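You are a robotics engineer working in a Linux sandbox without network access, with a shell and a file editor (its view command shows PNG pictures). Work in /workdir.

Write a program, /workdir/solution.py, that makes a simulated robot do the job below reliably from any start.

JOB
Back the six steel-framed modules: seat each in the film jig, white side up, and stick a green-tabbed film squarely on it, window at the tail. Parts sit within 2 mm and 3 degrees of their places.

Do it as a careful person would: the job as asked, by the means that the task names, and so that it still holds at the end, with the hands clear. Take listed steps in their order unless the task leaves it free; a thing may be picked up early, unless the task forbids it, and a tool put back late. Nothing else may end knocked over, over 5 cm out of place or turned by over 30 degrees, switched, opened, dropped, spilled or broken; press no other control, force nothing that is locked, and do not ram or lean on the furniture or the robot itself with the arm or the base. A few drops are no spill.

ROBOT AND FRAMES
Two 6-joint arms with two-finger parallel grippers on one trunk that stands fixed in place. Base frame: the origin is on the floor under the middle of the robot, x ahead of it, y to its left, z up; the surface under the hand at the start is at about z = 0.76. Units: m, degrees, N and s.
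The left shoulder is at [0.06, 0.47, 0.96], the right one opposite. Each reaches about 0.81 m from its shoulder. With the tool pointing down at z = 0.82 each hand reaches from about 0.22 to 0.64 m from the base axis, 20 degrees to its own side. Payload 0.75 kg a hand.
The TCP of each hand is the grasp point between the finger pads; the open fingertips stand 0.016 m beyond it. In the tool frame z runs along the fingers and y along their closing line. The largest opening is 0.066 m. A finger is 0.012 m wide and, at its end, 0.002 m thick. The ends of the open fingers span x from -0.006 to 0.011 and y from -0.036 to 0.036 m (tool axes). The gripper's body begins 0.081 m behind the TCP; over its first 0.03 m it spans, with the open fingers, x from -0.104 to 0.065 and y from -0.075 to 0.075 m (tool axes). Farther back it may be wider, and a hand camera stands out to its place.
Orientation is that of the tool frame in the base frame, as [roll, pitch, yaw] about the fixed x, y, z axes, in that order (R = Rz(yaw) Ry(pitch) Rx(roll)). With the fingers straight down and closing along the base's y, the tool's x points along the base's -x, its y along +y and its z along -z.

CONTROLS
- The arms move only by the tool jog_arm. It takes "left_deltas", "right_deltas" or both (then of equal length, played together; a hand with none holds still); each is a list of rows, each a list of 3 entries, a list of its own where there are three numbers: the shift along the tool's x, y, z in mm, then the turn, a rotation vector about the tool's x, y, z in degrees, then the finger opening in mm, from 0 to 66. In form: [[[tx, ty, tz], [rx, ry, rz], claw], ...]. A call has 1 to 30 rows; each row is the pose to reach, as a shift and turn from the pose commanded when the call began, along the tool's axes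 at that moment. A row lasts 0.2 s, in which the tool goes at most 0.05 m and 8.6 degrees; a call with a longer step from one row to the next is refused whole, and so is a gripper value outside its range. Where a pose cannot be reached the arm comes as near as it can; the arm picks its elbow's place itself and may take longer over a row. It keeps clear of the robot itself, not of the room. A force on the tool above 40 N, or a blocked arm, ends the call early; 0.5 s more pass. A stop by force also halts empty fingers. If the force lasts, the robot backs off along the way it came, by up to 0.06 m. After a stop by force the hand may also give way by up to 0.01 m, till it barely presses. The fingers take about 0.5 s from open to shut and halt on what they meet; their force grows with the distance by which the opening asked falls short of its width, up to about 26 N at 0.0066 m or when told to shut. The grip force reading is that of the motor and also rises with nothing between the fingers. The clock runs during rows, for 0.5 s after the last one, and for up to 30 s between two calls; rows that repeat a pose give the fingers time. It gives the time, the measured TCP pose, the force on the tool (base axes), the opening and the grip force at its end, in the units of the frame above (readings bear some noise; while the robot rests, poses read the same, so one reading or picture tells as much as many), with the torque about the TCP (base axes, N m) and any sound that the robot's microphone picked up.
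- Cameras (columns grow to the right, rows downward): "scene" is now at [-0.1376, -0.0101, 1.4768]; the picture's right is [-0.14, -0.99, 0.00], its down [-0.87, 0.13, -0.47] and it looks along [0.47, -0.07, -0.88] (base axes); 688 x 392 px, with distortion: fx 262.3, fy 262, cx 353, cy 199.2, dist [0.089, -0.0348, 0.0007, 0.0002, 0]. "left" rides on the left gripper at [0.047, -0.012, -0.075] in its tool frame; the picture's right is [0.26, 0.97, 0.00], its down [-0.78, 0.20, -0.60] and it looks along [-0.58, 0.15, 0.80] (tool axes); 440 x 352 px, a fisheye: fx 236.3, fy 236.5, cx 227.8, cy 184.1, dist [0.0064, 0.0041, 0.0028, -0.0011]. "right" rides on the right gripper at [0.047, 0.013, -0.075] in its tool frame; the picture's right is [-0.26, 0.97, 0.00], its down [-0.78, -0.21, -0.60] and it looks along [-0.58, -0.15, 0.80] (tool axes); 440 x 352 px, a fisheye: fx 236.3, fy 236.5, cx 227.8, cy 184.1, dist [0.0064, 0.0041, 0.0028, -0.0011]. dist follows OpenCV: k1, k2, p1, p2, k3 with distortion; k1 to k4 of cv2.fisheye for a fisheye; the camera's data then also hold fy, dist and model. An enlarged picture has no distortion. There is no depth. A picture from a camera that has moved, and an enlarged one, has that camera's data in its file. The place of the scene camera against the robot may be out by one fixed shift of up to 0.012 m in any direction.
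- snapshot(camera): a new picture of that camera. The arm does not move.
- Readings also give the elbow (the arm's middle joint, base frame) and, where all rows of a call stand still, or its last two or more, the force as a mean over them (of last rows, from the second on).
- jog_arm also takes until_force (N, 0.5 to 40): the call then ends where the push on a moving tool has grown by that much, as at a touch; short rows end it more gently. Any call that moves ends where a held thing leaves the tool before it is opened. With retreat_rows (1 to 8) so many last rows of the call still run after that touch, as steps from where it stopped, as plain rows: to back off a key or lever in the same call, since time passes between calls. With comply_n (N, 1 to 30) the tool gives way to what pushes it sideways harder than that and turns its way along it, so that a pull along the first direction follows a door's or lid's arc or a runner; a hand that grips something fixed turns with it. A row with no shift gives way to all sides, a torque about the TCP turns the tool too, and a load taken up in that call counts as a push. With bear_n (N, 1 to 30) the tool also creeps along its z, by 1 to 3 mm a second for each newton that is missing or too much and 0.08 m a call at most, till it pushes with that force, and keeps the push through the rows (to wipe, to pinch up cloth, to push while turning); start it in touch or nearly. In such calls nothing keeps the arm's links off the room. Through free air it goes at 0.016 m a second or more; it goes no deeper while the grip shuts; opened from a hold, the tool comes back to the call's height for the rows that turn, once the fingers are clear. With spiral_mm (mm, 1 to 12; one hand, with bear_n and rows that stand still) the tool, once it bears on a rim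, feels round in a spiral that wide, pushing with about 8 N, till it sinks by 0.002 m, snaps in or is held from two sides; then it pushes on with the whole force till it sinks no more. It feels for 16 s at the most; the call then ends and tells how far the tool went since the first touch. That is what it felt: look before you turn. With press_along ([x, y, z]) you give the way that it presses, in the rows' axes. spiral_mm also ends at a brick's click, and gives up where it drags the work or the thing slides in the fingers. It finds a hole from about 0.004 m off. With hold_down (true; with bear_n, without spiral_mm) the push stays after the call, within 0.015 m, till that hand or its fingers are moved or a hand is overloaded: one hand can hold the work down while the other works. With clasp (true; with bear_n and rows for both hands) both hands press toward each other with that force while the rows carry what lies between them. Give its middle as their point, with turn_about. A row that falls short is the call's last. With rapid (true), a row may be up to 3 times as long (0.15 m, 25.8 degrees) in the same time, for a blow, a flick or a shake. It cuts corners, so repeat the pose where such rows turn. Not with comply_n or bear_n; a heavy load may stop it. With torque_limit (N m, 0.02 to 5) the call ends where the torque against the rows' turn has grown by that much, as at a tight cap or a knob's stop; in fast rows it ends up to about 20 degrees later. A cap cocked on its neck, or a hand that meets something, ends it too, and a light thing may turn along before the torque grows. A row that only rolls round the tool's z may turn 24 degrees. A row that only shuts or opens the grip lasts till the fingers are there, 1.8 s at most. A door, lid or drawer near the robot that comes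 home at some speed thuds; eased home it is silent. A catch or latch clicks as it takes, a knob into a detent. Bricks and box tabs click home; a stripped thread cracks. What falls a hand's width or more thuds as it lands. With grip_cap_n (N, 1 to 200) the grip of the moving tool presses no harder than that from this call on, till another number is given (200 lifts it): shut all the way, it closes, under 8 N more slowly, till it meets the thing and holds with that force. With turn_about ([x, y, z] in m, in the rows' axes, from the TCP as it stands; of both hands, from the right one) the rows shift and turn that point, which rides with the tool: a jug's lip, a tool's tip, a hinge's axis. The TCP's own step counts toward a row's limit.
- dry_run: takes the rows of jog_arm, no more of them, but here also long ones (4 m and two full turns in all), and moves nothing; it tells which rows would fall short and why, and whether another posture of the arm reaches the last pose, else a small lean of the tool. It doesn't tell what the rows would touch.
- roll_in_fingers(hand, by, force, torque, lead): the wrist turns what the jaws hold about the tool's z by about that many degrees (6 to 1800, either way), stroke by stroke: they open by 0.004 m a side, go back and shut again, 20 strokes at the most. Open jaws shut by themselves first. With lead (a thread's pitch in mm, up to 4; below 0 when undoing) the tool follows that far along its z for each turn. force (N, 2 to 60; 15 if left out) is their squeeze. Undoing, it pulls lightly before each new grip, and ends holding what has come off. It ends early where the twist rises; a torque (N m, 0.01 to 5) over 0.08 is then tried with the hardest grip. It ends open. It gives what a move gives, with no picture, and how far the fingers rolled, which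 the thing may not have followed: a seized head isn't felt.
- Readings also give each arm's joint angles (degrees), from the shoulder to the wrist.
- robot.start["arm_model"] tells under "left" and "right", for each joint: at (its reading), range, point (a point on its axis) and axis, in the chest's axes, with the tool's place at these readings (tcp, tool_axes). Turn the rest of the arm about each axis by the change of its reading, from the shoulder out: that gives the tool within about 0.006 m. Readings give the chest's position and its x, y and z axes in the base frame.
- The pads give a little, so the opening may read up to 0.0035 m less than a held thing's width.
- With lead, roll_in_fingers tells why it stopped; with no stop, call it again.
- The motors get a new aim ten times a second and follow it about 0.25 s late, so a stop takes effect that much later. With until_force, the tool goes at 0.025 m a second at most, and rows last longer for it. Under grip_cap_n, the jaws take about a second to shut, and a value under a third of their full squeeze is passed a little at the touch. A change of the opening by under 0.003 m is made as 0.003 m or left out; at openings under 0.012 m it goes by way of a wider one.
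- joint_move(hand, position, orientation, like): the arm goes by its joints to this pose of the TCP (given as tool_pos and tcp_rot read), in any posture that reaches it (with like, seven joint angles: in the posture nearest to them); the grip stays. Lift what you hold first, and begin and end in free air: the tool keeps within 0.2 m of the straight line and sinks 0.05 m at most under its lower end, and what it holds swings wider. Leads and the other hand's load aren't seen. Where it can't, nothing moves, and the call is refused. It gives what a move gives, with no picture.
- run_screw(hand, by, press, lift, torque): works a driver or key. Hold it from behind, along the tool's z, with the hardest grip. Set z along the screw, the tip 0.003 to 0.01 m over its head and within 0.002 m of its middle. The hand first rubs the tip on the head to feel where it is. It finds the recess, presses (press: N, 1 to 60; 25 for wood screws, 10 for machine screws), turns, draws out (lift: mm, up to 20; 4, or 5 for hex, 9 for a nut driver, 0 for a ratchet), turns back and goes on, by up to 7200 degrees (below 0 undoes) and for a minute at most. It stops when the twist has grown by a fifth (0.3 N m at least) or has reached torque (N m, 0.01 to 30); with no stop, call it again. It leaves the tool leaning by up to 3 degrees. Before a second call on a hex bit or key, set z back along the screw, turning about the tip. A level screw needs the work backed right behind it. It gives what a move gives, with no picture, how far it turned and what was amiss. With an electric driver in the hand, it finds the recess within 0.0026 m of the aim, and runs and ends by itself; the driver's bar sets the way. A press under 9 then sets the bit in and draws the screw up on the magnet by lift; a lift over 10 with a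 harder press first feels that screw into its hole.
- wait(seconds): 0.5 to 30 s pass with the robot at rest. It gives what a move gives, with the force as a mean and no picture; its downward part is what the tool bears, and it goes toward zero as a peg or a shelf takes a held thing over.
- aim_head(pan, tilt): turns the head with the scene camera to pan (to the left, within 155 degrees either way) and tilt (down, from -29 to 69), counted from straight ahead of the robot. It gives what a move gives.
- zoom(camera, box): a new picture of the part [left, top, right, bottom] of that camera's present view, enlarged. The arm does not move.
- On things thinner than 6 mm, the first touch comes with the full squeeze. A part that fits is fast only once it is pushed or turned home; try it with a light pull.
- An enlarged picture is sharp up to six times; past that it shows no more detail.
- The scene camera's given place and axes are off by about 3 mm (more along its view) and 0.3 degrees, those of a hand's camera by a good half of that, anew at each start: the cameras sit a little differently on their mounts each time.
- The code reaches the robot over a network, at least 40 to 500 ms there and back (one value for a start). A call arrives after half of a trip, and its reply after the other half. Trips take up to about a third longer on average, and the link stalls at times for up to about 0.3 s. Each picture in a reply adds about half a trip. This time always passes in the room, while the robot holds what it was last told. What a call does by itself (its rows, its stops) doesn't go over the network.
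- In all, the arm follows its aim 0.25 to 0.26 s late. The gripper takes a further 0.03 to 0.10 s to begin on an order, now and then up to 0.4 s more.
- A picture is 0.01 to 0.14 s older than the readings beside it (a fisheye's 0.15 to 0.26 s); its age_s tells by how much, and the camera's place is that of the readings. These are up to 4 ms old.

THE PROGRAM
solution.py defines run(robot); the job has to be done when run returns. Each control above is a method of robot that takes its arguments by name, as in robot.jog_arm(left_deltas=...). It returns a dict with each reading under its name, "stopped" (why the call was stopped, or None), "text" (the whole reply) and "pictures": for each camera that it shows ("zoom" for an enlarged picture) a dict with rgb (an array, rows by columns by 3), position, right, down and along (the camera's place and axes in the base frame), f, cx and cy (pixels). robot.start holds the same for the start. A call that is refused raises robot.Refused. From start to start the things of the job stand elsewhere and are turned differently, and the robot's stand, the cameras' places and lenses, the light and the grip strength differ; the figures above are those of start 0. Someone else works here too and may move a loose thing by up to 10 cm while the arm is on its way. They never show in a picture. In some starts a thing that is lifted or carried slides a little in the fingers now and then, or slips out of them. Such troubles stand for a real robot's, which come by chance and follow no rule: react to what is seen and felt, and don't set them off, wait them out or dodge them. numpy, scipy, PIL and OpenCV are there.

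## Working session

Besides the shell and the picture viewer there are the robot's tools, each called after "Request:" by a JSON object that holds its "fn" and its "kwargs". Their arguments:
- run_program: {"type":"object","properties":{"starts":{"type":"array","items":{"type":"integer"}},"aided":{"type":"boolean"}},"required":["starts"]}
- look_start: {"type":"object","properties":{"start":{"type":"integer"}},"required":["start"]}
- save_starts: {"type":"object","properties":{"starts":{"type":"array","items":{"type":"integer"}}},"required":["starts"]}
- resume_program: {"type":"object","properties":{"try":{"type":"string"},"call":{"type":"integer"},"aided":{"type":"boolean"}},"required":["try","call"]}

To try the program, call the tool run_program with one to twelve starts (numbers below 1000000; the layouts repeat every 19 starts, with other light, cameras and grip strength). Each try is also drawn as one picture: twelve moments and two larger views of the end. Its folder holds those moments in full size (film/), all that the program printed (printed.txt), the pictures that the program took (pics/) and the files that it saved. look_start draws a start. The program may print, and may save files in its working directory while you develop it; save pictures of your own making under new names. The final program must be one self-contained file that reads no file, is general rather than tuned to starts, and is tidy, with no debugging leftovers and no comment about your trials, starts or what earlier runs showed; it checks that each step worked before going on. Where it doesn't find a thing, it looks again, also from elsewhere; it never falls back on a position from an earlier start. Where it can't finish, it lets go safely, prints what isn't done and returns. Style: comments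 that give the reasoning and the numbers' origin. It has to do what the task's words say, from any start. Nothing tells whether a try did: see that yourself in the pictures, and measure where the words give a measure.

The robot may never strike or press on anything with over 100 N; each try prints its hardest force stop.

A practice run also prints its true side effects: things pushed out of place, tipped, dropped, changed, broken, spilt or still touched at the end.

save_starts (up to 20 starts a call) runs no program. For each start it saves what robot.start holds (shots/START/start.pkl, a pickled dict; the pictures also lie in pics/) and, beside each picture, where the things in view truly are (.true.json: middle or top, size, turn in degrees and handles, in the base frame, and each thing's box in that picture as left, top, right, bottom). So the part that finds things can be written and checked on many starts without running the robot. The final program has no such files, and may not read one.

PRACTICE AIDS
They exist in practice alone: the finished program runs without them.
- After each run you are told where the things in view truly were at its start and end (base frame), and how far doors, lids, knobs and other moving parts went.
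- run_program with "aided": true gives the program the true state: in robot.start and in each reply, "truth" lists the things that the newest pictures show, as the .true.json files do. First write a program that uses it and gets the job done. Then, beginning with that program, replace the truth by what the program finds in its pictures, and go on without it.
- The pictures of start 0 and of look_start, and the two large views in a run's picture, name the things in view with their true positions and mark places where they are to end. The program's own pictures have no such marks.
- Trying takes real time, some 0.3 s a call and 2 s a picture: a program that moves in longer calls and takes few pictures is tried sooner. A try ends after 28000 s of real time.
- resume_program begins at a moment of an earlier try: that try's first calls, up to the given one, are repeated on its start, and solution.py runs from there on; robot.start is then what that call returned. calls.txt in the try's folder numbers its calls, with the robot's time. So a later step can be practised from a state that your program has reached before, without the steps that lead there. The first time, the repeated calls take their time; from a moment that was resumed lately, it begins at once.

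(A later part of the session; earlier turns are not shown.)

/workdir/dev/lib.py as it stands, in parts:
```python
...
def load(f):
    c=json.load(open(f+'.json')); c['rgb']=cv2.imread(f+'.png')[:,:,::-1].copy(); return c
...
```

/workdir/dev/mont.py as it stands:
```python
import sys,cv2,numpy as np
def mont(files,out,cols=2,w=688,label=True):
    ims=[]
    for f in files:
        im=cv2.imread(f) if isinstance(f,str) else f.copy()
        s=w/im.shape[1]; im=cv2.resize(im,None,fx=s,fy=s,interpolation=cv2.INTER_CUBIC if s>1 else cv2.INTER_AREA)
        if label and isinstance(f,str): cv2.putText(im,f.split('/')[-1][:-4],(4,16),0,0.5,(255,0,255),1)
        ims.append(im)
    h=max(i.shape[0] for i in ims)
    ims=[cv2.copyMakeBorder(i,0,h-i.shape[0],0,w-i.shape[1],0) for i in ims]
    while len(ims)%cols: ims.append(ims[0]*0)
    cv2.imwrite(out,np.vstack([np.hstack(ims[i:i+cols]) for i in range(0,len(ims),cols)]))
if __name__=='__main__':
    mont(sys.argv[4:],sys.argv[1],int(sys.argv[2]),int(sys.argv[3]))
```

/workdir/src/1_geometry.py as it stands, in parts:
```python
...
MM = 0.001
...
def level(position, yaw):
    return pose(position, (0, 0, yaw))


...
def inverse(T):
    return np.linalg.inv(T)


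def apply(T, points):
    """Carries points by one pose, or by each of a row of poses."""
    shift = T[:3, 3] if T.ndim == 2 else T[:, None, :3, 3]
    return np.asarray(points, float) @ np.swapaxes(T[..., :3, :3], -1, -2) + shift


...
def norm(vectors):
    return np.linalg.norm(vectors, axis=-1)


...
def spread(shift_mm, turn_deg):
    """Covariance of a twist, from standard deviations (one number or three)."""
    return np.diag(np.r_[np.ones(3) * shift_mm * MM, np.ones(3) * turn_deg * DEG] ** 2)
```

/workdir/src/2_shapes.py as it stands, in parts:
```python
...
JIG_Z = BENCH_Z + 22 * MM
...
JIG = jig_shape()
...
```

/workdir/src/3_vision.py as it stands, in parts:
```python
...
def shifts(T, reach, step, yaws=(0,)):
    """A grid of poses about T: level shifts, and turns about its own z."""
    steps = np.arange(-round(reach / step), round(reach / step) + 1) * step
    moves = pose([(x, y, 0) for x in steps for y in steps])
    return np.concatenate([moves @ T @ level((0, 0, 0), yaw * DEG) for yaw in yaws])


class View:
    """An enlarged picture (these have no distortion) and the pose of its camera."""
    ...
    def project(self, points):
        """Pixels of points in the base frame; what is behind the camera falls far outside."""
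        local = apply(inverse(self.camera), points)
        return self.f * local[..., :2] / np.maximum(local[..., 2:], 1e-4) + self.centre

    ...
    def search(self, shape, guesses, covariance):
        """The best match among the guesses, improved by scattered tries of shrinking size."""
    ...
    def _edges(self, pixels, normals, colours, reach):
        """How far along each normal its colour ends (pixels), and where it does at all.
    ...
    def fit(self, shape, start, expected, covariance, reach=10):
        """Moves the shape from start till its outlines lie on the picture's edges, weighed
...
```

Request:
{"fn": "run_program", "kwargs": {"starts": [0], "aided": true}}

```text
start 0: the program ran to its end; ended at 869 s after 661 calls; force stops 0; side effects: none; picture: runs/022_start0/film.png
truly, at the start (base frame, m): steel-framed module middle [0.344, 0.325, 0.779], turned -1.0 degrees; green-tabbed film middle [0.361, -0.214, 0.783], turned -136.0 degrees; steel-framed module middle [0.347, 0.241, 0.779], turned 0.0 degrees; green-tabbed film middle [0.374, -0.322, 0.784], turned 0.0 degrees; steel-framed module middle [0.351, 0.158, 0.779], turned 5.0 degrees; green-tabbed film middle [0.318, -0.408, 0.784], turned -146.0 degrees; steel-framed module middle [0.45, 0.342, 0.779], turned -177.0 degrees; green-tabbed film middle [0.462, -0.259, 0.784], turned 0.0 degrees; steel-framed module middle [0.453, 0.258, 0.779], turned 179.0 degrees; green-tabbed film middle [0.519, -0.352, 0.784], turned 118.0 degrees; steel-framed module middle [0.457, 0.174, 0.779], turned -178.0 degrees; green-tabbed film middle [0.463, -0.463, 0.777], turned -65.0 degrees; module holder middle [0.4, 0.25, 0.768], turned -88.0 degrees; gel pick-up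 stick middle [0.582, 0.105, 0.822], turned 90.0 degrees; tweezer leaf middle [0.582, -0.028, 0.767], turned to 5.0 degrees (shut 5.0, open 0.0); plastic tweezers middle [0.582, -0.022, 0.762], turned 90.0 degrees
truly, at the end (base frame, m): steel-framed module middle [0.368, -0.144, 0.784], turned 0.0 degrees; green-tabbed film middle [0.358, -0.05, 0.795], turned 0.0 degrees; steel-framed module middle [0.474, -0.144, 0.784], turned 0.0 degrees; green-tabbed film middle [0.374, -0.322, 0.784], turned 0.0 degrees; steel-framed module middle [0.474, -0.056, 0.784], turned 0.0 degrees; green-tabbed film middle [0.318, -0.408, 0.784], turned -146.0 degrees; steel-framed module middle [0.368, -0.056, 0.784], turned 0.0 degrees; green-tabbed film middle [0.462, -0.259, 0.784], turned 0.0 degrees; steel-framed module middle [0.368, 0.032, 0.784], turned 0.0 degrees; green-tabbed film middle [0.519, -0.352, 0.784], turned 118.0 degrees; steel-framed module middle [0.474, 0.032, 0.784], turned 0.0 degrees; green-tabbed film middle [0.463, -0.463, 0.777], turned -65.0 degrees; spent liner middle [0.45, 0.541, 0.761], its own corners [[0.526, 0.424, 0.762], [0.542, 0.645, 0.763], [0.374, 0.657, 0.76], [0.358, 0.436, 0.765]], 100% lying open; spent liner middle [0.459, 0.529, 0.761], its own corners [[0.458, 0.389, 0.763], [0.594, 0.565, 0.762], [0.461, 0.667, 0.77], [0.325, 0.492, 0.76]], 100% lying open; spent liner middle [0.475, 0.515, 0.76], its own corners [[0.514, 0.381, 0.76], [0.593, 0.588, 0.761], [0.436, 0.649, 0.761], [0.357, 0.441, 0.76]], 100% lying open; module holder middle [0.4, 0.25, 0.768], turned -88.0 degrees
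truly, parts that move: tweezer leaf turns from 5 (shut) to 0 (open) degrees: 5 at the start, 5 to 5 on the way, 5 at the end
stopped in row 24 (left hand): the held thing left the tool; the commanded pose is now the measured one; looking again
the left hand does not get to its place; looking again
no hand reaches there; looking again
no hand reaches there; looking again
no hand reaches there; looking again
the jig is not in sight; looking again
Not done: nest 1 has no film, nest 2 has no module, nest 3 has no film, nest 4 has no film, nest 5 has no film, nest 6 has no film
```

```bash
cd /workdir/runs/022_start0; grep -E "pick|put|press|TROUBLE|STOP|CHECK|SURVEY|REACH|sound|END" log.txt | cut -c1-170
```

```text
   3.7 SURVEY 12 (0, 0, 0, 0, 0, 0) spots [12, 64] cpu 3.3 jig [413.9 -56.  782.    0.    0.    0. ] tall [array([ 700.7, -481.5,  845. ]), array([579.9,  98.7, 845. ])]
  48.1  pick left module [ 470.5  162.6  779.3    0.1    0.1 -178.3] tilt 10 x 2
  68.9  put 5 0 [466.9  32.  785.    0.    0.    0. ]
 103.3   CHECK True [-0.5  0.4  0.3  0.  -0.3 -0.1]
 103.3  pick left module [343.5 157.1 780.6   0.2  -0.1   4.6] tilt 10 x 2
 130.4  put 2 0 [360.9  32.  785.    0.    0.    0. ]
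 156.4   CHECK True [-0.5  0.3  0.2  0.4 -0.3 -0.1]
 168.1  pick right module [360.4  32.3 785.2   0.4  -0.3  -0.1] tilt 10 x 2
 193.4  put 4 0 [466.9 -56.  785.    0.    0.    0. ]
 216.2   CHECK True [-0.4 -0.1  0.1 -0.7 -0.3 -0.1]
 230.2  pick left module [467.9 247.  778.2   0.    0.1 178.9] tilt 10 x 2
 248.5  put 1 0 [360.9 -56.  785.    0.    0.    0. ]
 255.6    STOP stopped in row 24 (left hand): the held thing left the tool; the commanded pose is now the measured one DRY every row is in reach
 255.6 TROUBLE <run_path>.Trouble: stopped in row 24 (left hand): the held thing left the tool; the commanded pose is now the measured one
 281.4 SURVEY 12 (0, 0, 0, 0, 1, 1) spots [12, 64] cpu 3.1 jig [413.9 -56.  782.    0.    0.    0. ] tall [array([ 700.7, -481.5,  845. ]), array([579.9,  98.7, 845. ])]
 281.4  pick left module [339.5 240.8 781.5   0.5   0.4   0.3] tilt 10 x 2
 304.8  put 2 0 [360.9  32.  785.    0.    0.    0. ]
 328.6   CHECK True [ 0.4 -0.3  0.2  0.5 -0.3 -0. ]
 340.7  pick right module [361.3  31.7 785.2   0.5  -0.3   0. ] tilt 10 x 2
 367.7  put 3 0 [ 467. -144.  785.    0.    0.    0.]
 390.1   CHECK True [-0.4 -0.2  0.2 -0.7 -0.4 -0. ]
 404.4  pick left module [460.9 100.3 783.   19.4  -0.2  96.9] tilt 27 x 2
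 428.6  put 2 0 [360.9  32.  785.    0.    0.    0. ]
 449.0 TROUBLE <run_path>.Trouble: the left hand does not get to its place
 477.4 SURVEY 12 (0, 0, 0, 1, 1, 1) spots [12, 64] cpu 2.9 jig [413.9 -56.  782.    0.    0.    0. ] tall [array([ 700.7, -481.5,  845. ]), array([579.9,  98.7, 845. ])]
 477.4  pick left module [339.  326.7 776.8   1.1   0.4  -1. ] tilt 10 x 2
 500.2  put 2 0 [360.9  32.  785.    0.    0.    0. ]
 524.9   CHECK True [-0.4  0.3  0.2  0.5 -0.3 -0.1]
 524.9  pick left module [ 463.9  330.8  778.9    0.2    0.  -177.1] tilt 27 x 8
 547.4  put 1 0 [360.9 -56.  785.    0.    0.    0. ]
 583.4   CHECK True [-0.5  0.4  0.2 -0.1 -0.5 -0.1]
 597.6  pick right film [ 364.1 -220.5  774.3    3.3   -3.  -135.9] tilt 10 x -35
 615.7  put 1 1 [360.9 -56.  785.    0.    0.    0. ]
 649.4   CHECK True [-0.2  0.5  0.6  1.  -0.3  0.2]
 649.4 TROUBLE <run_path>.Trouble: no hand reaches there
 661.7 SURVEY 11 (0, 1, 1, 1, 1, 1) spots [12, 64] cpu 4.6 jig [413.9 -56.  782.    0.    0.    0. ] tall [array([ 700.7, -481.5,  845. ]), array([579.9,  98.7, 845. ])]
 661.7 TROUBLE <run_path>.Trouble: no hand reaches there
 661.7 SURVEY 11 (0, 1, 1, 1, 1, 1) spots [12, 64] cpu 4.4 jig [413.9 -56.  782.    0.    0.    0. ] tall [array([ 700.7, -481.5,  845. ]), array([579.9,  98.7, 845. ])]
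 661.7 TROUBLE <run_path>.Trouble: no hand reaches there
 661.7 SURVEY 11 (0, 0, 1, 1, 1, 1) spots [12, 64] cpu 4.4 jig [413.9 -56.  782.    0.    0.    0. ] tall [array([ 700.7, -481.5,  845. ]), array([579.9,  98.7, 845. ])]
 661.7  pick right module [360.5  32.3 785.2   0.5  -0.3  -0. ] tilt 10 x 2
 719.4  put 0 0 [ 361. -144.  785.    0.    0.    0.]
 739.7   CHECK True [-0.4 -0.2  0.  -0.7 -0.3 -0. ]
 753.6  pick left module [464.3 101.5 780.4  17.9   0.1  99. ] tilt -30 x 2
 773.3  put 2 0 [360.9  32.  785.    0.    0.    0. ]
 802.9   CHECK True [-0.1  0.1  0.1 -0.1 -0.3  0.1]
 817.2  pick right film [ 466.1 -265.3  773.7   -0.2    0.2    0. ] tilt 27 x -35
 837.7  put 5 1 [466.9  32.  785.    0.    0.    0. ]
 843.6 TROUBLE <run_path>.Trouble: the jig is not in sight
 868.8 END cpu 50
```

View /workdir/runs/022_start0/film.png

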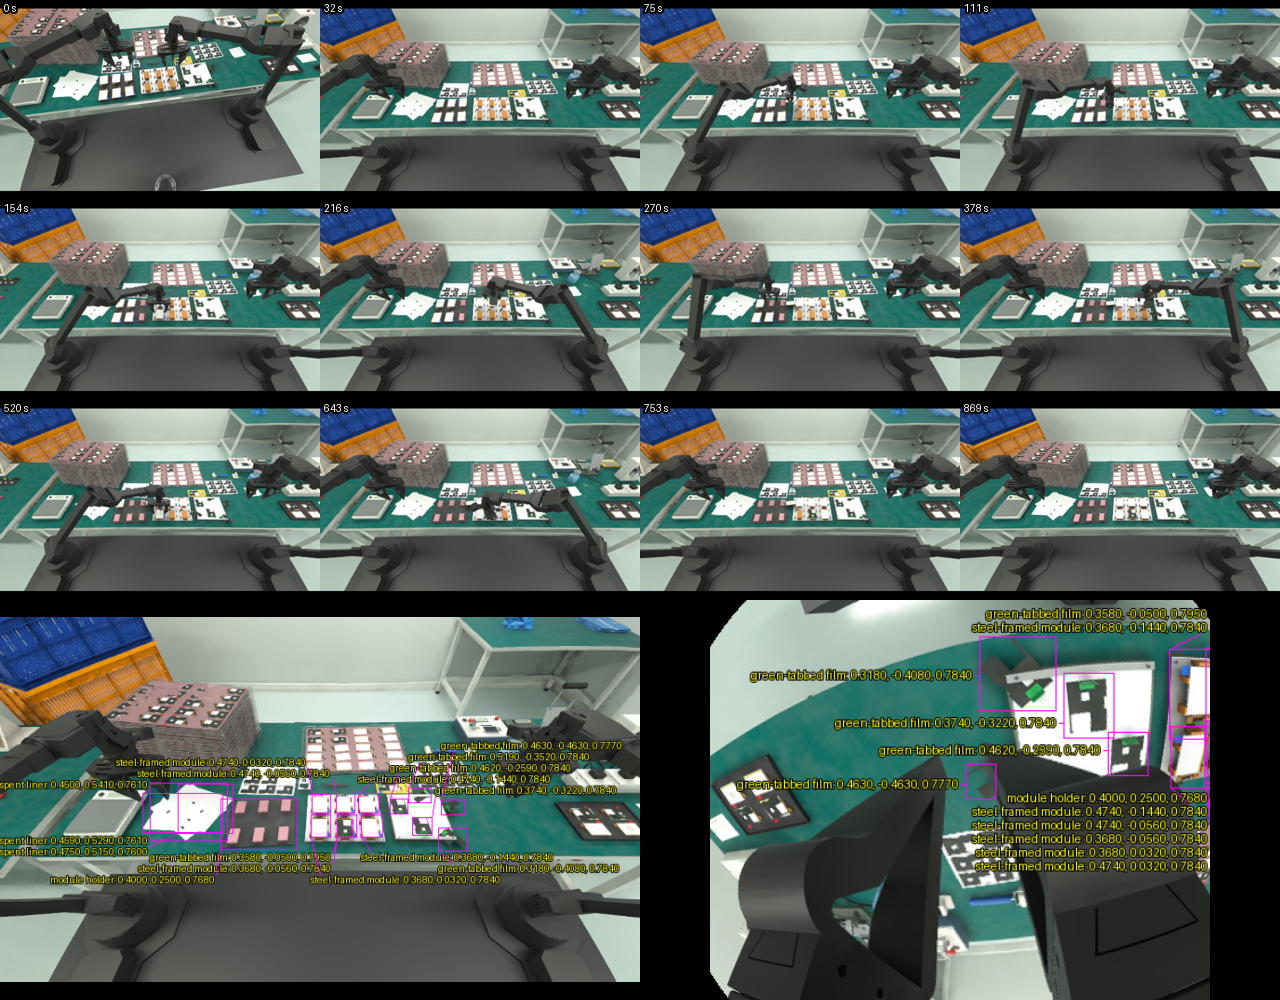

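```bash
cd /workdir/runs/022_start0; awk '$1>=404 && $1<=470' log.txt | cut -c1-200; awk '$1>=597 && $1<=650' log.txt | cut -c1-200;  awk '$1>=837 && $1<=844' log.txt | cut -c1-200
```

```text
 404.4  pick left module [460.9 100.3 783.   19.4  -0.2  96.9] tilt 27 x 2
 411.3       travel left [466.9 123.  835.6 158.5 -25.1 -73.5] [ 0.3  0.9 -1. ] q [ -29.3   36.3   63.7  -33.9   65.7 -113.2]
 411.3     sight module 0.67 1107 m0.83 off [-0.1  1.4  2.5  0.1 -0.4  0. ] now [460.7 100.3 784.3  19.4  -0.7  96.8] tip moved [ 0.3  0.1 -1.6] o044
 414.0       line   [-1.4  0.4 -1.1] turn 0.4 F [-9.3  5.9  2.9]
 415.7       line   [ 0.4 -0.8 -0.2] turn 0.3 F [-11.2   7.4   1.4]
 415.7     sight module 0.66 1064 m0.81 off [-0.2  0.8 -1.3  1.1  2.8  0.8] now [459.6 100.  783.3  20.6   1.7  98.5] tip moved [0. 0. 0.] o045
 417.8       line   [-1.6 -0.9 -1.2] turn 0.4 F [11.  -7.5 -5.7]
 419.4       line   [0.6 0.2 0.8] turn 0.2 F [-0.6  0.4 -5.9]
 422.1       line T [-0.8  0.5 -0.5] turn 0.4 F [ 0.8 -0.3  3. ]
 424.3       grip 45 54.0 23.7 F [ 4.9 -1.7  4.7]
 426.8       line T [-1.4  0.5 -2. ] turn 0.6 F [ 6.  -4.4 -6.5]
 428.6       line   [ 0.2  0.2 -0.2] turn 0.2 F [ 0.2 -0.9 -5.8]
 428.6     held 0.64 905 m0.73 w 54.0 23.1 slip [-1.3  0.6  1.3  0.7 -1.6 -0.2] 
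 428.6  put 2 0 [360.9  32.  785.    0.    0.    0. ]
 437.4       travel left [ 375.7   32.1  828.5 -179.4  -28.4 -179.8] [ 0.1  1.3 -1.7] q [-47.4  16.   23.7 -18.9 101.  -47.1]
 437.4     held 0.61 851 m0.70 w 54.0 23.5 slip [ 0.5  0.6 -0.6 -2.9  0.1  0.2] 
 437.4     jig True 0.75 372 tip moved [-0.1  0.2  0.6] [-0.1  0.2 -0. ] o046
 440.0       line   [-1.   0.6 -0.8] turn 0.1 F [-12.6  15.2   1.4]
 441.6       line   [-0.9  0.4 -0.8] turn 0.1 F [-12.   13.9   1.1]
 441.6     held 0.66 916 m0.73 w 54.0 23.4 slip [ 0.1  0.1 -0.  -0.3 -0.  -0. ] 
 441.6     jig True 0.80 563 tip moved [-0.   0.  -0.3] [0.1 0.  0. ] o047
 444.1       line   [-1.6  1.2 -2.6] turn 0.6 F [ 16.2 -17.6  -5.4]
 445.7       line   [ 0.7 -1.5  1.1] turn 0.8 F [ 0.4 -0.7 -4.5]
 447.3       line   [-0.2 -0.   1.9] turn 0.2 F [ 11.1 -11.   -3. ]
 449.0       line   [-1.6  2.9 -6.1] turn 0.7 F [-11.5  12.4   2.1]
 449.0 TROUBLE <run_path>.Trouble: the left hand does not get to its place
 451.2       line   [ 0.1 -0.4 -1.1] turn 0.4 F [ 1.2 -1.3 -5.4]
 459.5       travel left [462.4 114.9 811.9 155.3 -25.7 -71.4] [ 0.8 -1.  -0.8] q [ -29.7   32.6   62.5  -36.8   65.1 -112.6]
 462.4       line T [-0.1 -0.4  0.7] turn 0.2 F [0.9 0.7 4.9]
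 464.6       grip 66.0 66.0 0.0 F [0.  1.3 2. ]
 467.1       line T [-1.2  1.  -0.8] turn 0.2 F [10.9 -6.5 -6.3]
 469.3       line   [ 1.5 -0.7  0.6] turn 0.2 F [-0.7 -0.7 -6.2]
 597.6  pick right film [ 364.1 -220.5  774.3    3.3   -3.  -135.9] tilt 10 x -35
 603.5       travel right [ 395.6 -200.   842.5 -177.    -6.7  133.8] [-0.6 -0.8  0.2] q [35.3 51.3 83.   9.5 64.1 79.3]
 603.5     sight film 0.78 759 m0.75 off [-0.8 -0.8  0.1 -0.2  0.5 -0.2] now [ 364.1 -220.1  774.3    3.2   -2.6 -135.9] tip moved [-0.  -0.6 -0. ] o063
 606.2       line   [ 0.5  0.7 -0.3] turn 0.3 F [1.2 0.8 4. ]
 606.2     sight film 0.75 697 m0.64 off [ 0.2  0.2  0.3 -0.2 -0.1 -0.1] now [ 364.  -220.3  774.6    2.9   -2.7 -136. ] tip moved [0. 0. 0.] o064
 609.4       line T [ 1.1 -0.   0.7] turn 0.2 F [1.7 1.5 3.5]
 611.6       grip 0 0.0 26.0 F [1.7 0.3 6. ]
 613.9       line T [ 0.   0.2 -1.7] turn 0.3 F [-1.7  0.9 -5.7]
 615.7       line   [ 0.1 -0.4 -0.8] turn 0.2 F [ 0.1 -0.8 -5.9]
 615.7     held 0.82 617 m0.56 w 0.0 26.3 slip [-0.5 -0.4  0.5  0.1 -0.3  0.2] 
 615.7  put 1 1 [360.9 -56.  785.    0.    0.    0. ]
 625.7       travel right [326.1 -48.5 842.2 179.5 -10.2 -90.2] [-0.1 -0.3 -2.1] q [ 58.7  35.4  55.   -2.   81.2 -28.1]
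 625.7     held 0.84 620 m0.43 w 0.0 25.2 slip [ 0.1 -0.  -0.2  0.1 -0.3  0. ] 
 625.7     jig True 0.81 1088 tip moved [ 0.3  0.2 -0. ] [ 0.2 -0.1  0. ] o065
 628.3       line   [ 1.4 -0.8 -1.1] turn 0.3 F [-1.  -0.3  2.7]
 630.0       line   [-0.7 -1.1 -1.1] turn 0.5 F [ 6.9  9.7 -4.2]
 631.6       line   [-1.1 -0.9 -0.8] turn 0.4 F [-1.4 -0.8 -3.6]
 633.3       line   [-0.2 -0.7 -0.3] turn 0.3 F [ 1.6  3.3 -3.8]
 633.3     held 0.69 509 m0.45 w 0.0 25.7 slip [-0.1 -0.   0.2  0.2  0.2  0. ] 
 633.3     jig True 0.81 973 tip moved [-0.  -0.  -0.2] [-0.  -0.1 -0. ] o066
 635.5       line   [ 2.2  1.8 -1.2] turn 0.6 F [ -8.2 -11.4   2.1]
 637.1       line   [ 0.9 -0.6 -0.4] turn 0.4 F [ 6.  10.6 -2.9]
 638.8       line   [-0.6 -0.3 -0.3] turn 0.4 F [ 7.5 12.2 -2.8]
 640.4       line   [ 0.6  0.1 -0.3] turn 0.2 F [-5.3 -8.6  1. ]
 642.7       line T [0.9 0.3 1. ] turn 0.2 F [-0.2  0.1  8.3]
 644.7       grip 16 16.1 0.0 F [1.3 2.7 3. ]
 647.1       line T [ 0.6  1.2 -0.1] turn 0.2 F [ 0.9  2.4 -5.2]
 649.4       line   [0.7 0.7 0.3] turn 0.2 F [ 3.5  5.2 -4.9]
 649.4     jig True 0.85 1063 tip moved [ 0.1 -0.1  0. ] [0. 0. 0.] o067
 649.4     sight film 0.81 797 m0.77 off [-0.2  0.5  0.6  1.  -0.3  0.2] now [360.7 -55.6 785.6   1.   -0.3   0.2] tip moved [0. 0. 0.] o068
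 649.4   CHECK True [-0.2  0.5  0.6  1.  -0.3  0.2]
 649.4 TROUBLE <run_path>.Trouble: no hand reaches there
 837.7       line   [ 1.5 -0.8  0.3] turn 0.5 F [ 0.   1.1 -6.2]
 837.7     held 0.95 688 m0.51 w 0.0 25.8 slip [ 1.2  1.   0.4 -0.   0.5  0.4] 
 837.7  put 5 1 [466.9  32.  785.    0.    0.    0. ]
 843.6       travel right [431.8  21.4 840.6 179.3 -27.2  89.8] [ 0.1 -1.5 -2.1] q [ 46.5  30.3  49.3  24.8  54.  127.1]
 843.6     held 0.96 686 m0.52 w 0.0 25.5 slip [ 0.  -0.   0.   0.1 -0.   0. ] 
 843.6     jig False 0.97 91 tip moved [0. 0. 0.] [-0. -0.  0.] o116
 843.6 TROUBLE <run_path>.Trouble: the jig is not in sight
```

```bash
cd /workdir/runs/022_start0; ls o*survey* | tr '\n' ' '; python3 ../../dev/mont.py /workdir/v/a.png 3 600 o116* o065* o067* o046* o063* o044*
```

```text
o001_survey.jpg o002_survey.jpg o003_survey.jpg o028_survey.jpg o029_survey.jpg o030_survey.jpg o048_survey.jpg o049_survey.jpg o050_survey.jpg o069_survey.jpg o070_survey.jpg o071_survey.jpg o072_survey.jpg o073_survey.jpg o074_survey.jpg o075_survey.jpg o076_survey.jpg o077_survey.jpg o078_survey.jpg o079_survey.jpg o080_survey.jpg o081_survey.jpg o082_survey.jpg o083_survey.jpg o084_survey.jpg o085_survey.jpg o086_survey.jpg o087_survey.jpg o088_survey.jpg o089_survey.jpg o090_survey.jpg o091_survey.jpg o092_survey.jpg o093_survey.jpg o094_survey.jpg o095_survey.jpg o096_survey.jpg o097_survey.jpg o098_survey.jpg o099_survey.jpg o100_survey.jpg o101_survey.jpg 
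```

View /workdir/v/a.png

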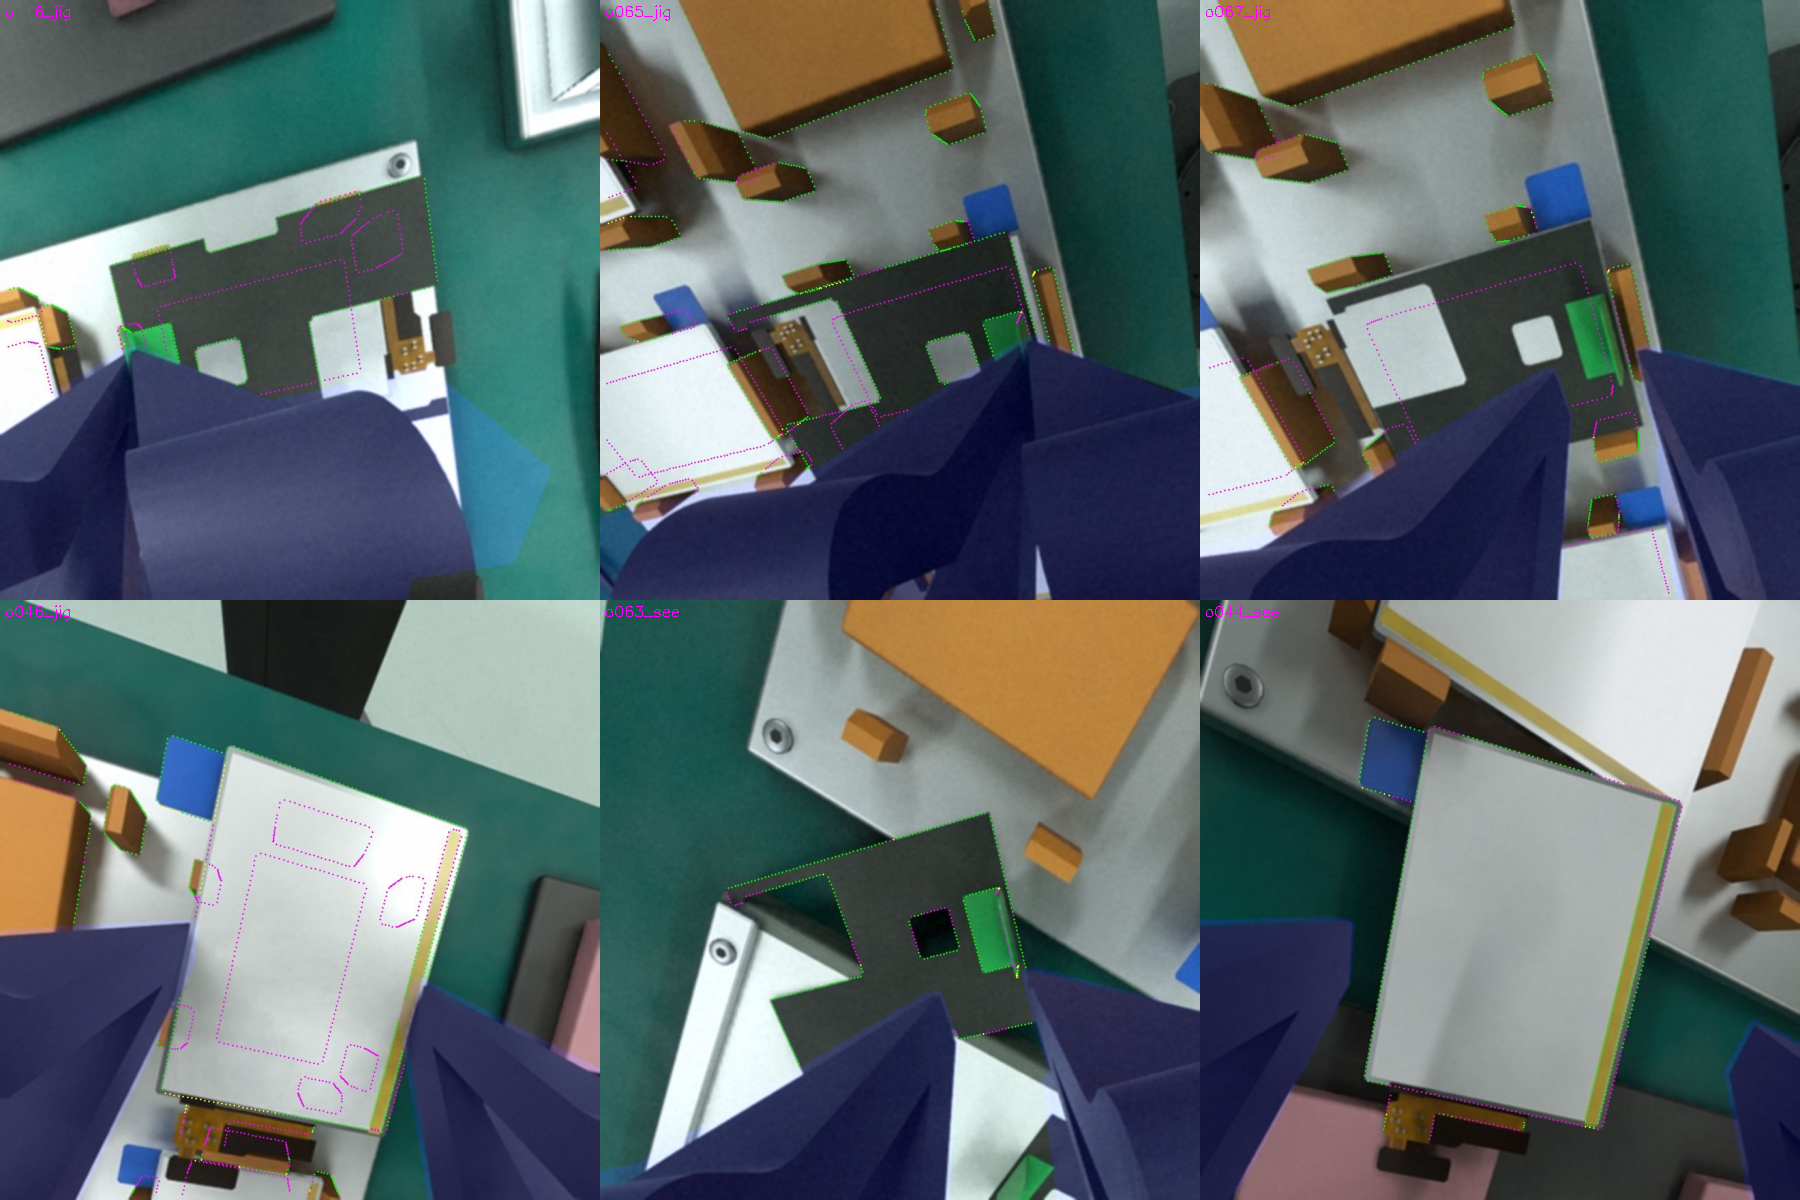

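View /workdir/runs/022_start0/o069_survey.jpg

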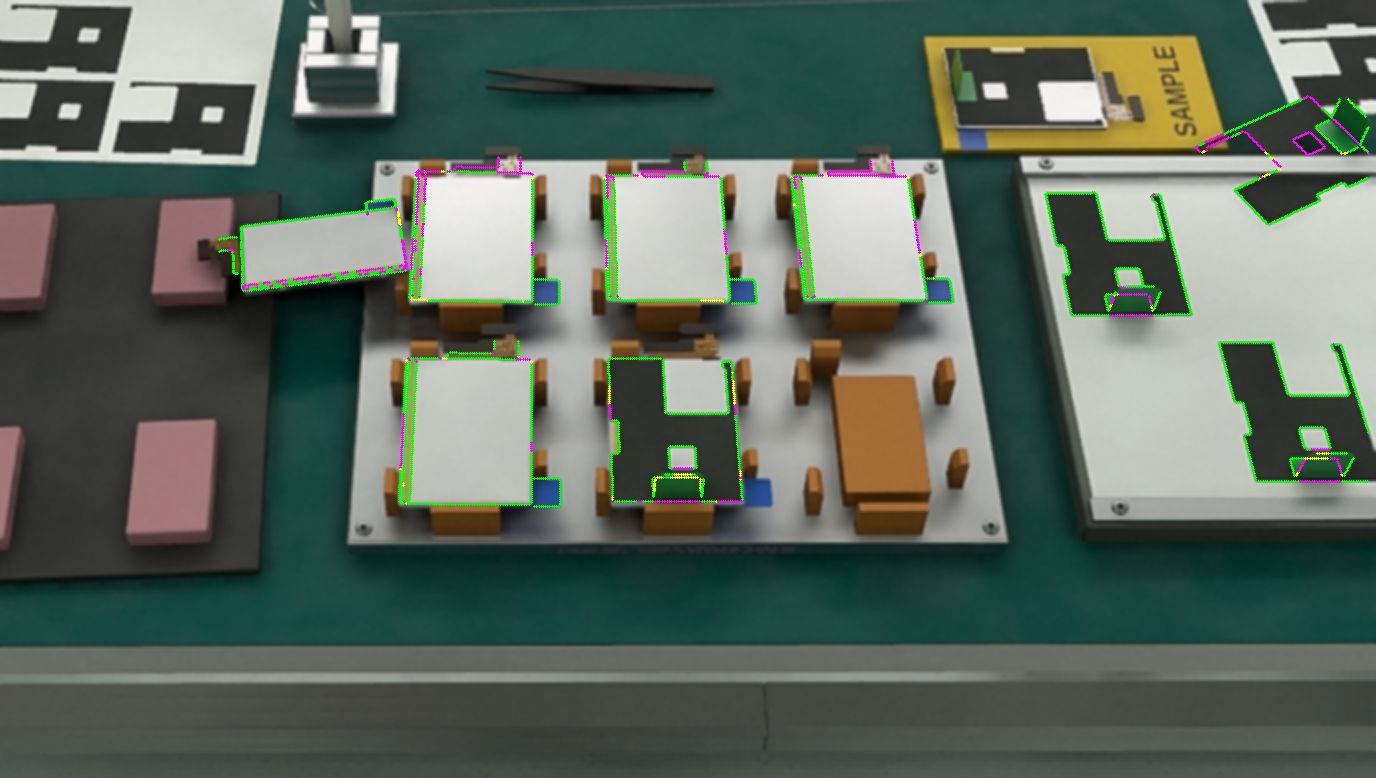

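```bash
cd /workdir; ls runs/022_start0/pics | grep png | wc -l; ls runs/022_start0/pics | head -12; cat runs/022_start0/pics/$(ls runs/022_start0/pics | grep json | sed -n 8p); echo; awk '$1==661.7' runs/022_start0/log.txt | cut -c1-80 | head -30
```

```text
122
000_left.json
000_left.png
000_right.json
000_right.png
000_scene.json
000_scene.png
005_scene.json
005_scene.png
006_zoom.json
006_zoom.png
007_zoom.json
007_zoom.png
{"position": [-0.1222, -0.0, 1.4931], "right": [0.0, -1.0, 0.0], "down": [-0.7651, 0.0, -0.6439], "along": [0.6439, 0.0, -0.7651], "f": 974.9, "cx": 659.6, "cy": 112.2, "age_s": 0.044}
 661.7 SURVEY 11 (0, 1, 1, 1, 1, 1) spots [12, 64] cpu 4.6 jig [413.9 -56.  782.
 661.7       module [466.  101.9 778.4  17.8   0.4  98.8]
 661.7       film [ 524.9 -359.4  772.5   -1.2   -0.1  118. ]
 661.7       film [ 461.7 -463.9  773.7    3.7    9.3  -65. ]
 661.7       film [ 466.2 -265.3  773.5   -0.2    0.3   -0. ]
 661.7       film [ 322.6 -415.3  773.2    0.4   -0.4 -146. ]
 661.7       film [ 377.3 -328.1  774.5    0.     0.2    0. ]
 661.7 TROUBLE <run_path>.Trouble: no hand reaches there
 661.7 SURVEY 11 (0, 1, 1, 1, 1, 1) spots [12, 64] cpu 4.4 jig [413.9 -56.  782.
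 661.7       module [465.3 101.7 779.2  17.9   0.2  98.9]
 661.7       film [ 523.6 -358.7  773.9   -1.    -0.2  118.1]
 661.7       film [ 461.8 -463.9  773.6    3.7    9.3  -65. ]
 661.7       film [ 466.2 -265.3  773.5   -0.1    0.1    0. ]
 661.7       film [ 321.9 -414.6  774.4    0.3   -0.4 -146. ]
 661.7       film [ 376.5 -327.5  775.8    0.2    0.3   -0. ]
 661.7 TROUBLE <run_path>.Trouble: no hand reaches there
 661.7 SURVEY 11 (0, 0, 1, 1, 1, 1) spots [12, 64] cpu 4.4 jig [413.9 -56.  782.
 661.7       module [464.3 101.5 780.4  17.9   0.1  99. ]
 661.7       film [365.1 -55.9 779.4   0.5  -0.5   0.2]
 661.7       film [ 523.3 -358.5  774.2   -1.    -0.2  118.1]
 661.7       film [ 461.7 -463.9  773.6    3.7    9.3  -65. ]
 661.7       film [ 466.1 -265.3  773.7   -0.2    0.2    0. ]
 661.7       film [ 322.1 -414.8  774.1    0.4   -0.4 -146. ]
 661.7       film [ 377.3 -328.1  774.5    0.     0.2    0. ]
 661.7  pick right module [360.5  32.3 785.2   0.5  -0.3  -0. ] tilt 10 x 2
```

```bash
cd /workdir; cat > dev/t7.py <<'E'
import sys; sys.path.insert(0,'/workdir/dev')
from lib import *
import scipy.optimize as so
J=level((0.41,-0.05,JIG_Z),0); rows=[]
for f in sorted(glob.glob('runs/022_start0/pics/*_zoom.png')):
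    c=load(f[:-4])
    if c['position'][2]>1.2: continue
    v=View(c)
    s=v.search(JIG,shifts(J,.014,.002),spread(2,1)); F=v.fit(JIG,s,s,spread(10,4))
    if F.length<700: continue
    eye=apply(inverse(F.pose),v.camera[:3,3])*1000
    for ax,side,half,oh in((0,-1,105,130),(0,1,105,130),(1,-1,137,98),(1,1,137,98)):
        t=np.arange(-oh,oh,2.); P=np.zeros((len(t),3)); P[:,ax]=side*half; P[:,1-ax]=t; P[:,2]=-11.75
        out=np.zeros(3); out[ax]=side
        px=v.project(apply(F.pose,P*MM)); n=v.project(apply(F.pose,(P+out)*MM))-px; L=norm(n); n/=L[:,None]
        k=(np.abs(px-v.size/2)<v.size/2-12).all(1)
        if k.sum()<12: continue
        d,ok=v._edges(px[k],n[k],np.array(['light']*k.sum()),10); d=(d/L[k])[ok]
        if len(d)<12 or np.percentile(d,75)-np.percentile(d,25)>0.6: continue
        slope=(side*(side*half-eye[ax]))/(eye[2]+11.75)
        rows.append((ax,side,slope,half+np.median(d),len(d)))
rows=np.array(rows)
for ax in(0,1):
    for side in(-1,1):
        r=rows[(rows[:,0]==ax)&(rows[:,1]==side)]; r=r[np.argsort(r[:,2])]; print(ax,side,[(round(a,2),round(b,1)) for a,b in r[:,2:4]])
E
python3 dev/t7.py
```

```text
0 -1 [(np.float64(0.66), np.float64(110.4))]
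0 1 [(np.float64(1.23), np.float64(113.0)), (np.float64(1.34), np.float64(112.8))]
1 -1 [(np.float64(0.23), np.float64(137.1)), (np.float64(0.24), np.float64(137.1)), (np.float64(0.3), np.float64(137.2)), (np.float64(0.64), np.float64(137.1))]
1 1 [(np.float64(-0.28), np.float64(137.8)), (np.float64(0.25), np.float64(137.3)), (np.float64(0.27), np.float64(137.3)), (np.float64(0.3), np.float64(137.3)), (np.float64(0.35), np.float64(137.2)), (np.float64(0.41), np.float64(137.1)), (np.float64(0.42), np.float64(137.1)), (np.float64(0.42), np.float64(137.1)), (np.float64(0.42), np.float64(137.2)), (np.float64(0.43), np.float64(137.2)), (np.float64(0.44), np.float64(137.2)), (np.float64(0.49), np.float64(137.2)), (np.float64(0.5), np.float64(137.1)), (np.float64(0.5), np.float64(137.1)), (np.float64(0.5), np.float64(137.0)), (np.float64(0.63), np.float64(137.0)), (np.float64(1.1), np.float64(136.9))]
```

```bash
cd /workdir; sed -i 's/(0,-1,105,130),(0,1,105,130),(1,-1,137,98),(1,1,137,98)/(0,-1,111,130),(0,1,112,130)/; s/-11.75/-12/; s/+11.75/+12/; s/round(a,2),round(b,1)/float(round(a,2)),float(round(b,1))/' dev/t7.py; python3 dev/t7.py
```

```text
0 -1 [(0.67, 115.3), (0.71, 110.6), (1.42, 111.0)]
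0 1 [(0.22, 113.4), (0.22, 113.3), (0.22, 113.3), (0.24, 113.3), (0.24, 113.3), (0.26, 113.3), (0.28, 113.3), (1.27, 113.4), (1.38, 113.3)]
1 -1 []
1 1 []
```

```bash
cd /workdir; sed -i 's/(0,-1,111,130),(0,1,112,130)/(0,-1,float(sys.argv[1]),130),/' dev/t7.py; for h in 103 107 ; do python3 dev/t7.py $h | head -1; done
```

```text
0 -1 [(0.0, 99.4), (0.01, 99.4), (0.01, 99.3), (0.02, 99.3), (0.06, 99.4), (0.45, 98.9), (0.46, 98.9), (0.47, 98.9), (0.52, 98.8), (0.61, 99.0), (0.61, 99.1), (0.63, 98.7)]
0 -1 [(0.67, 110.6), (1.38, 111.0)]
```

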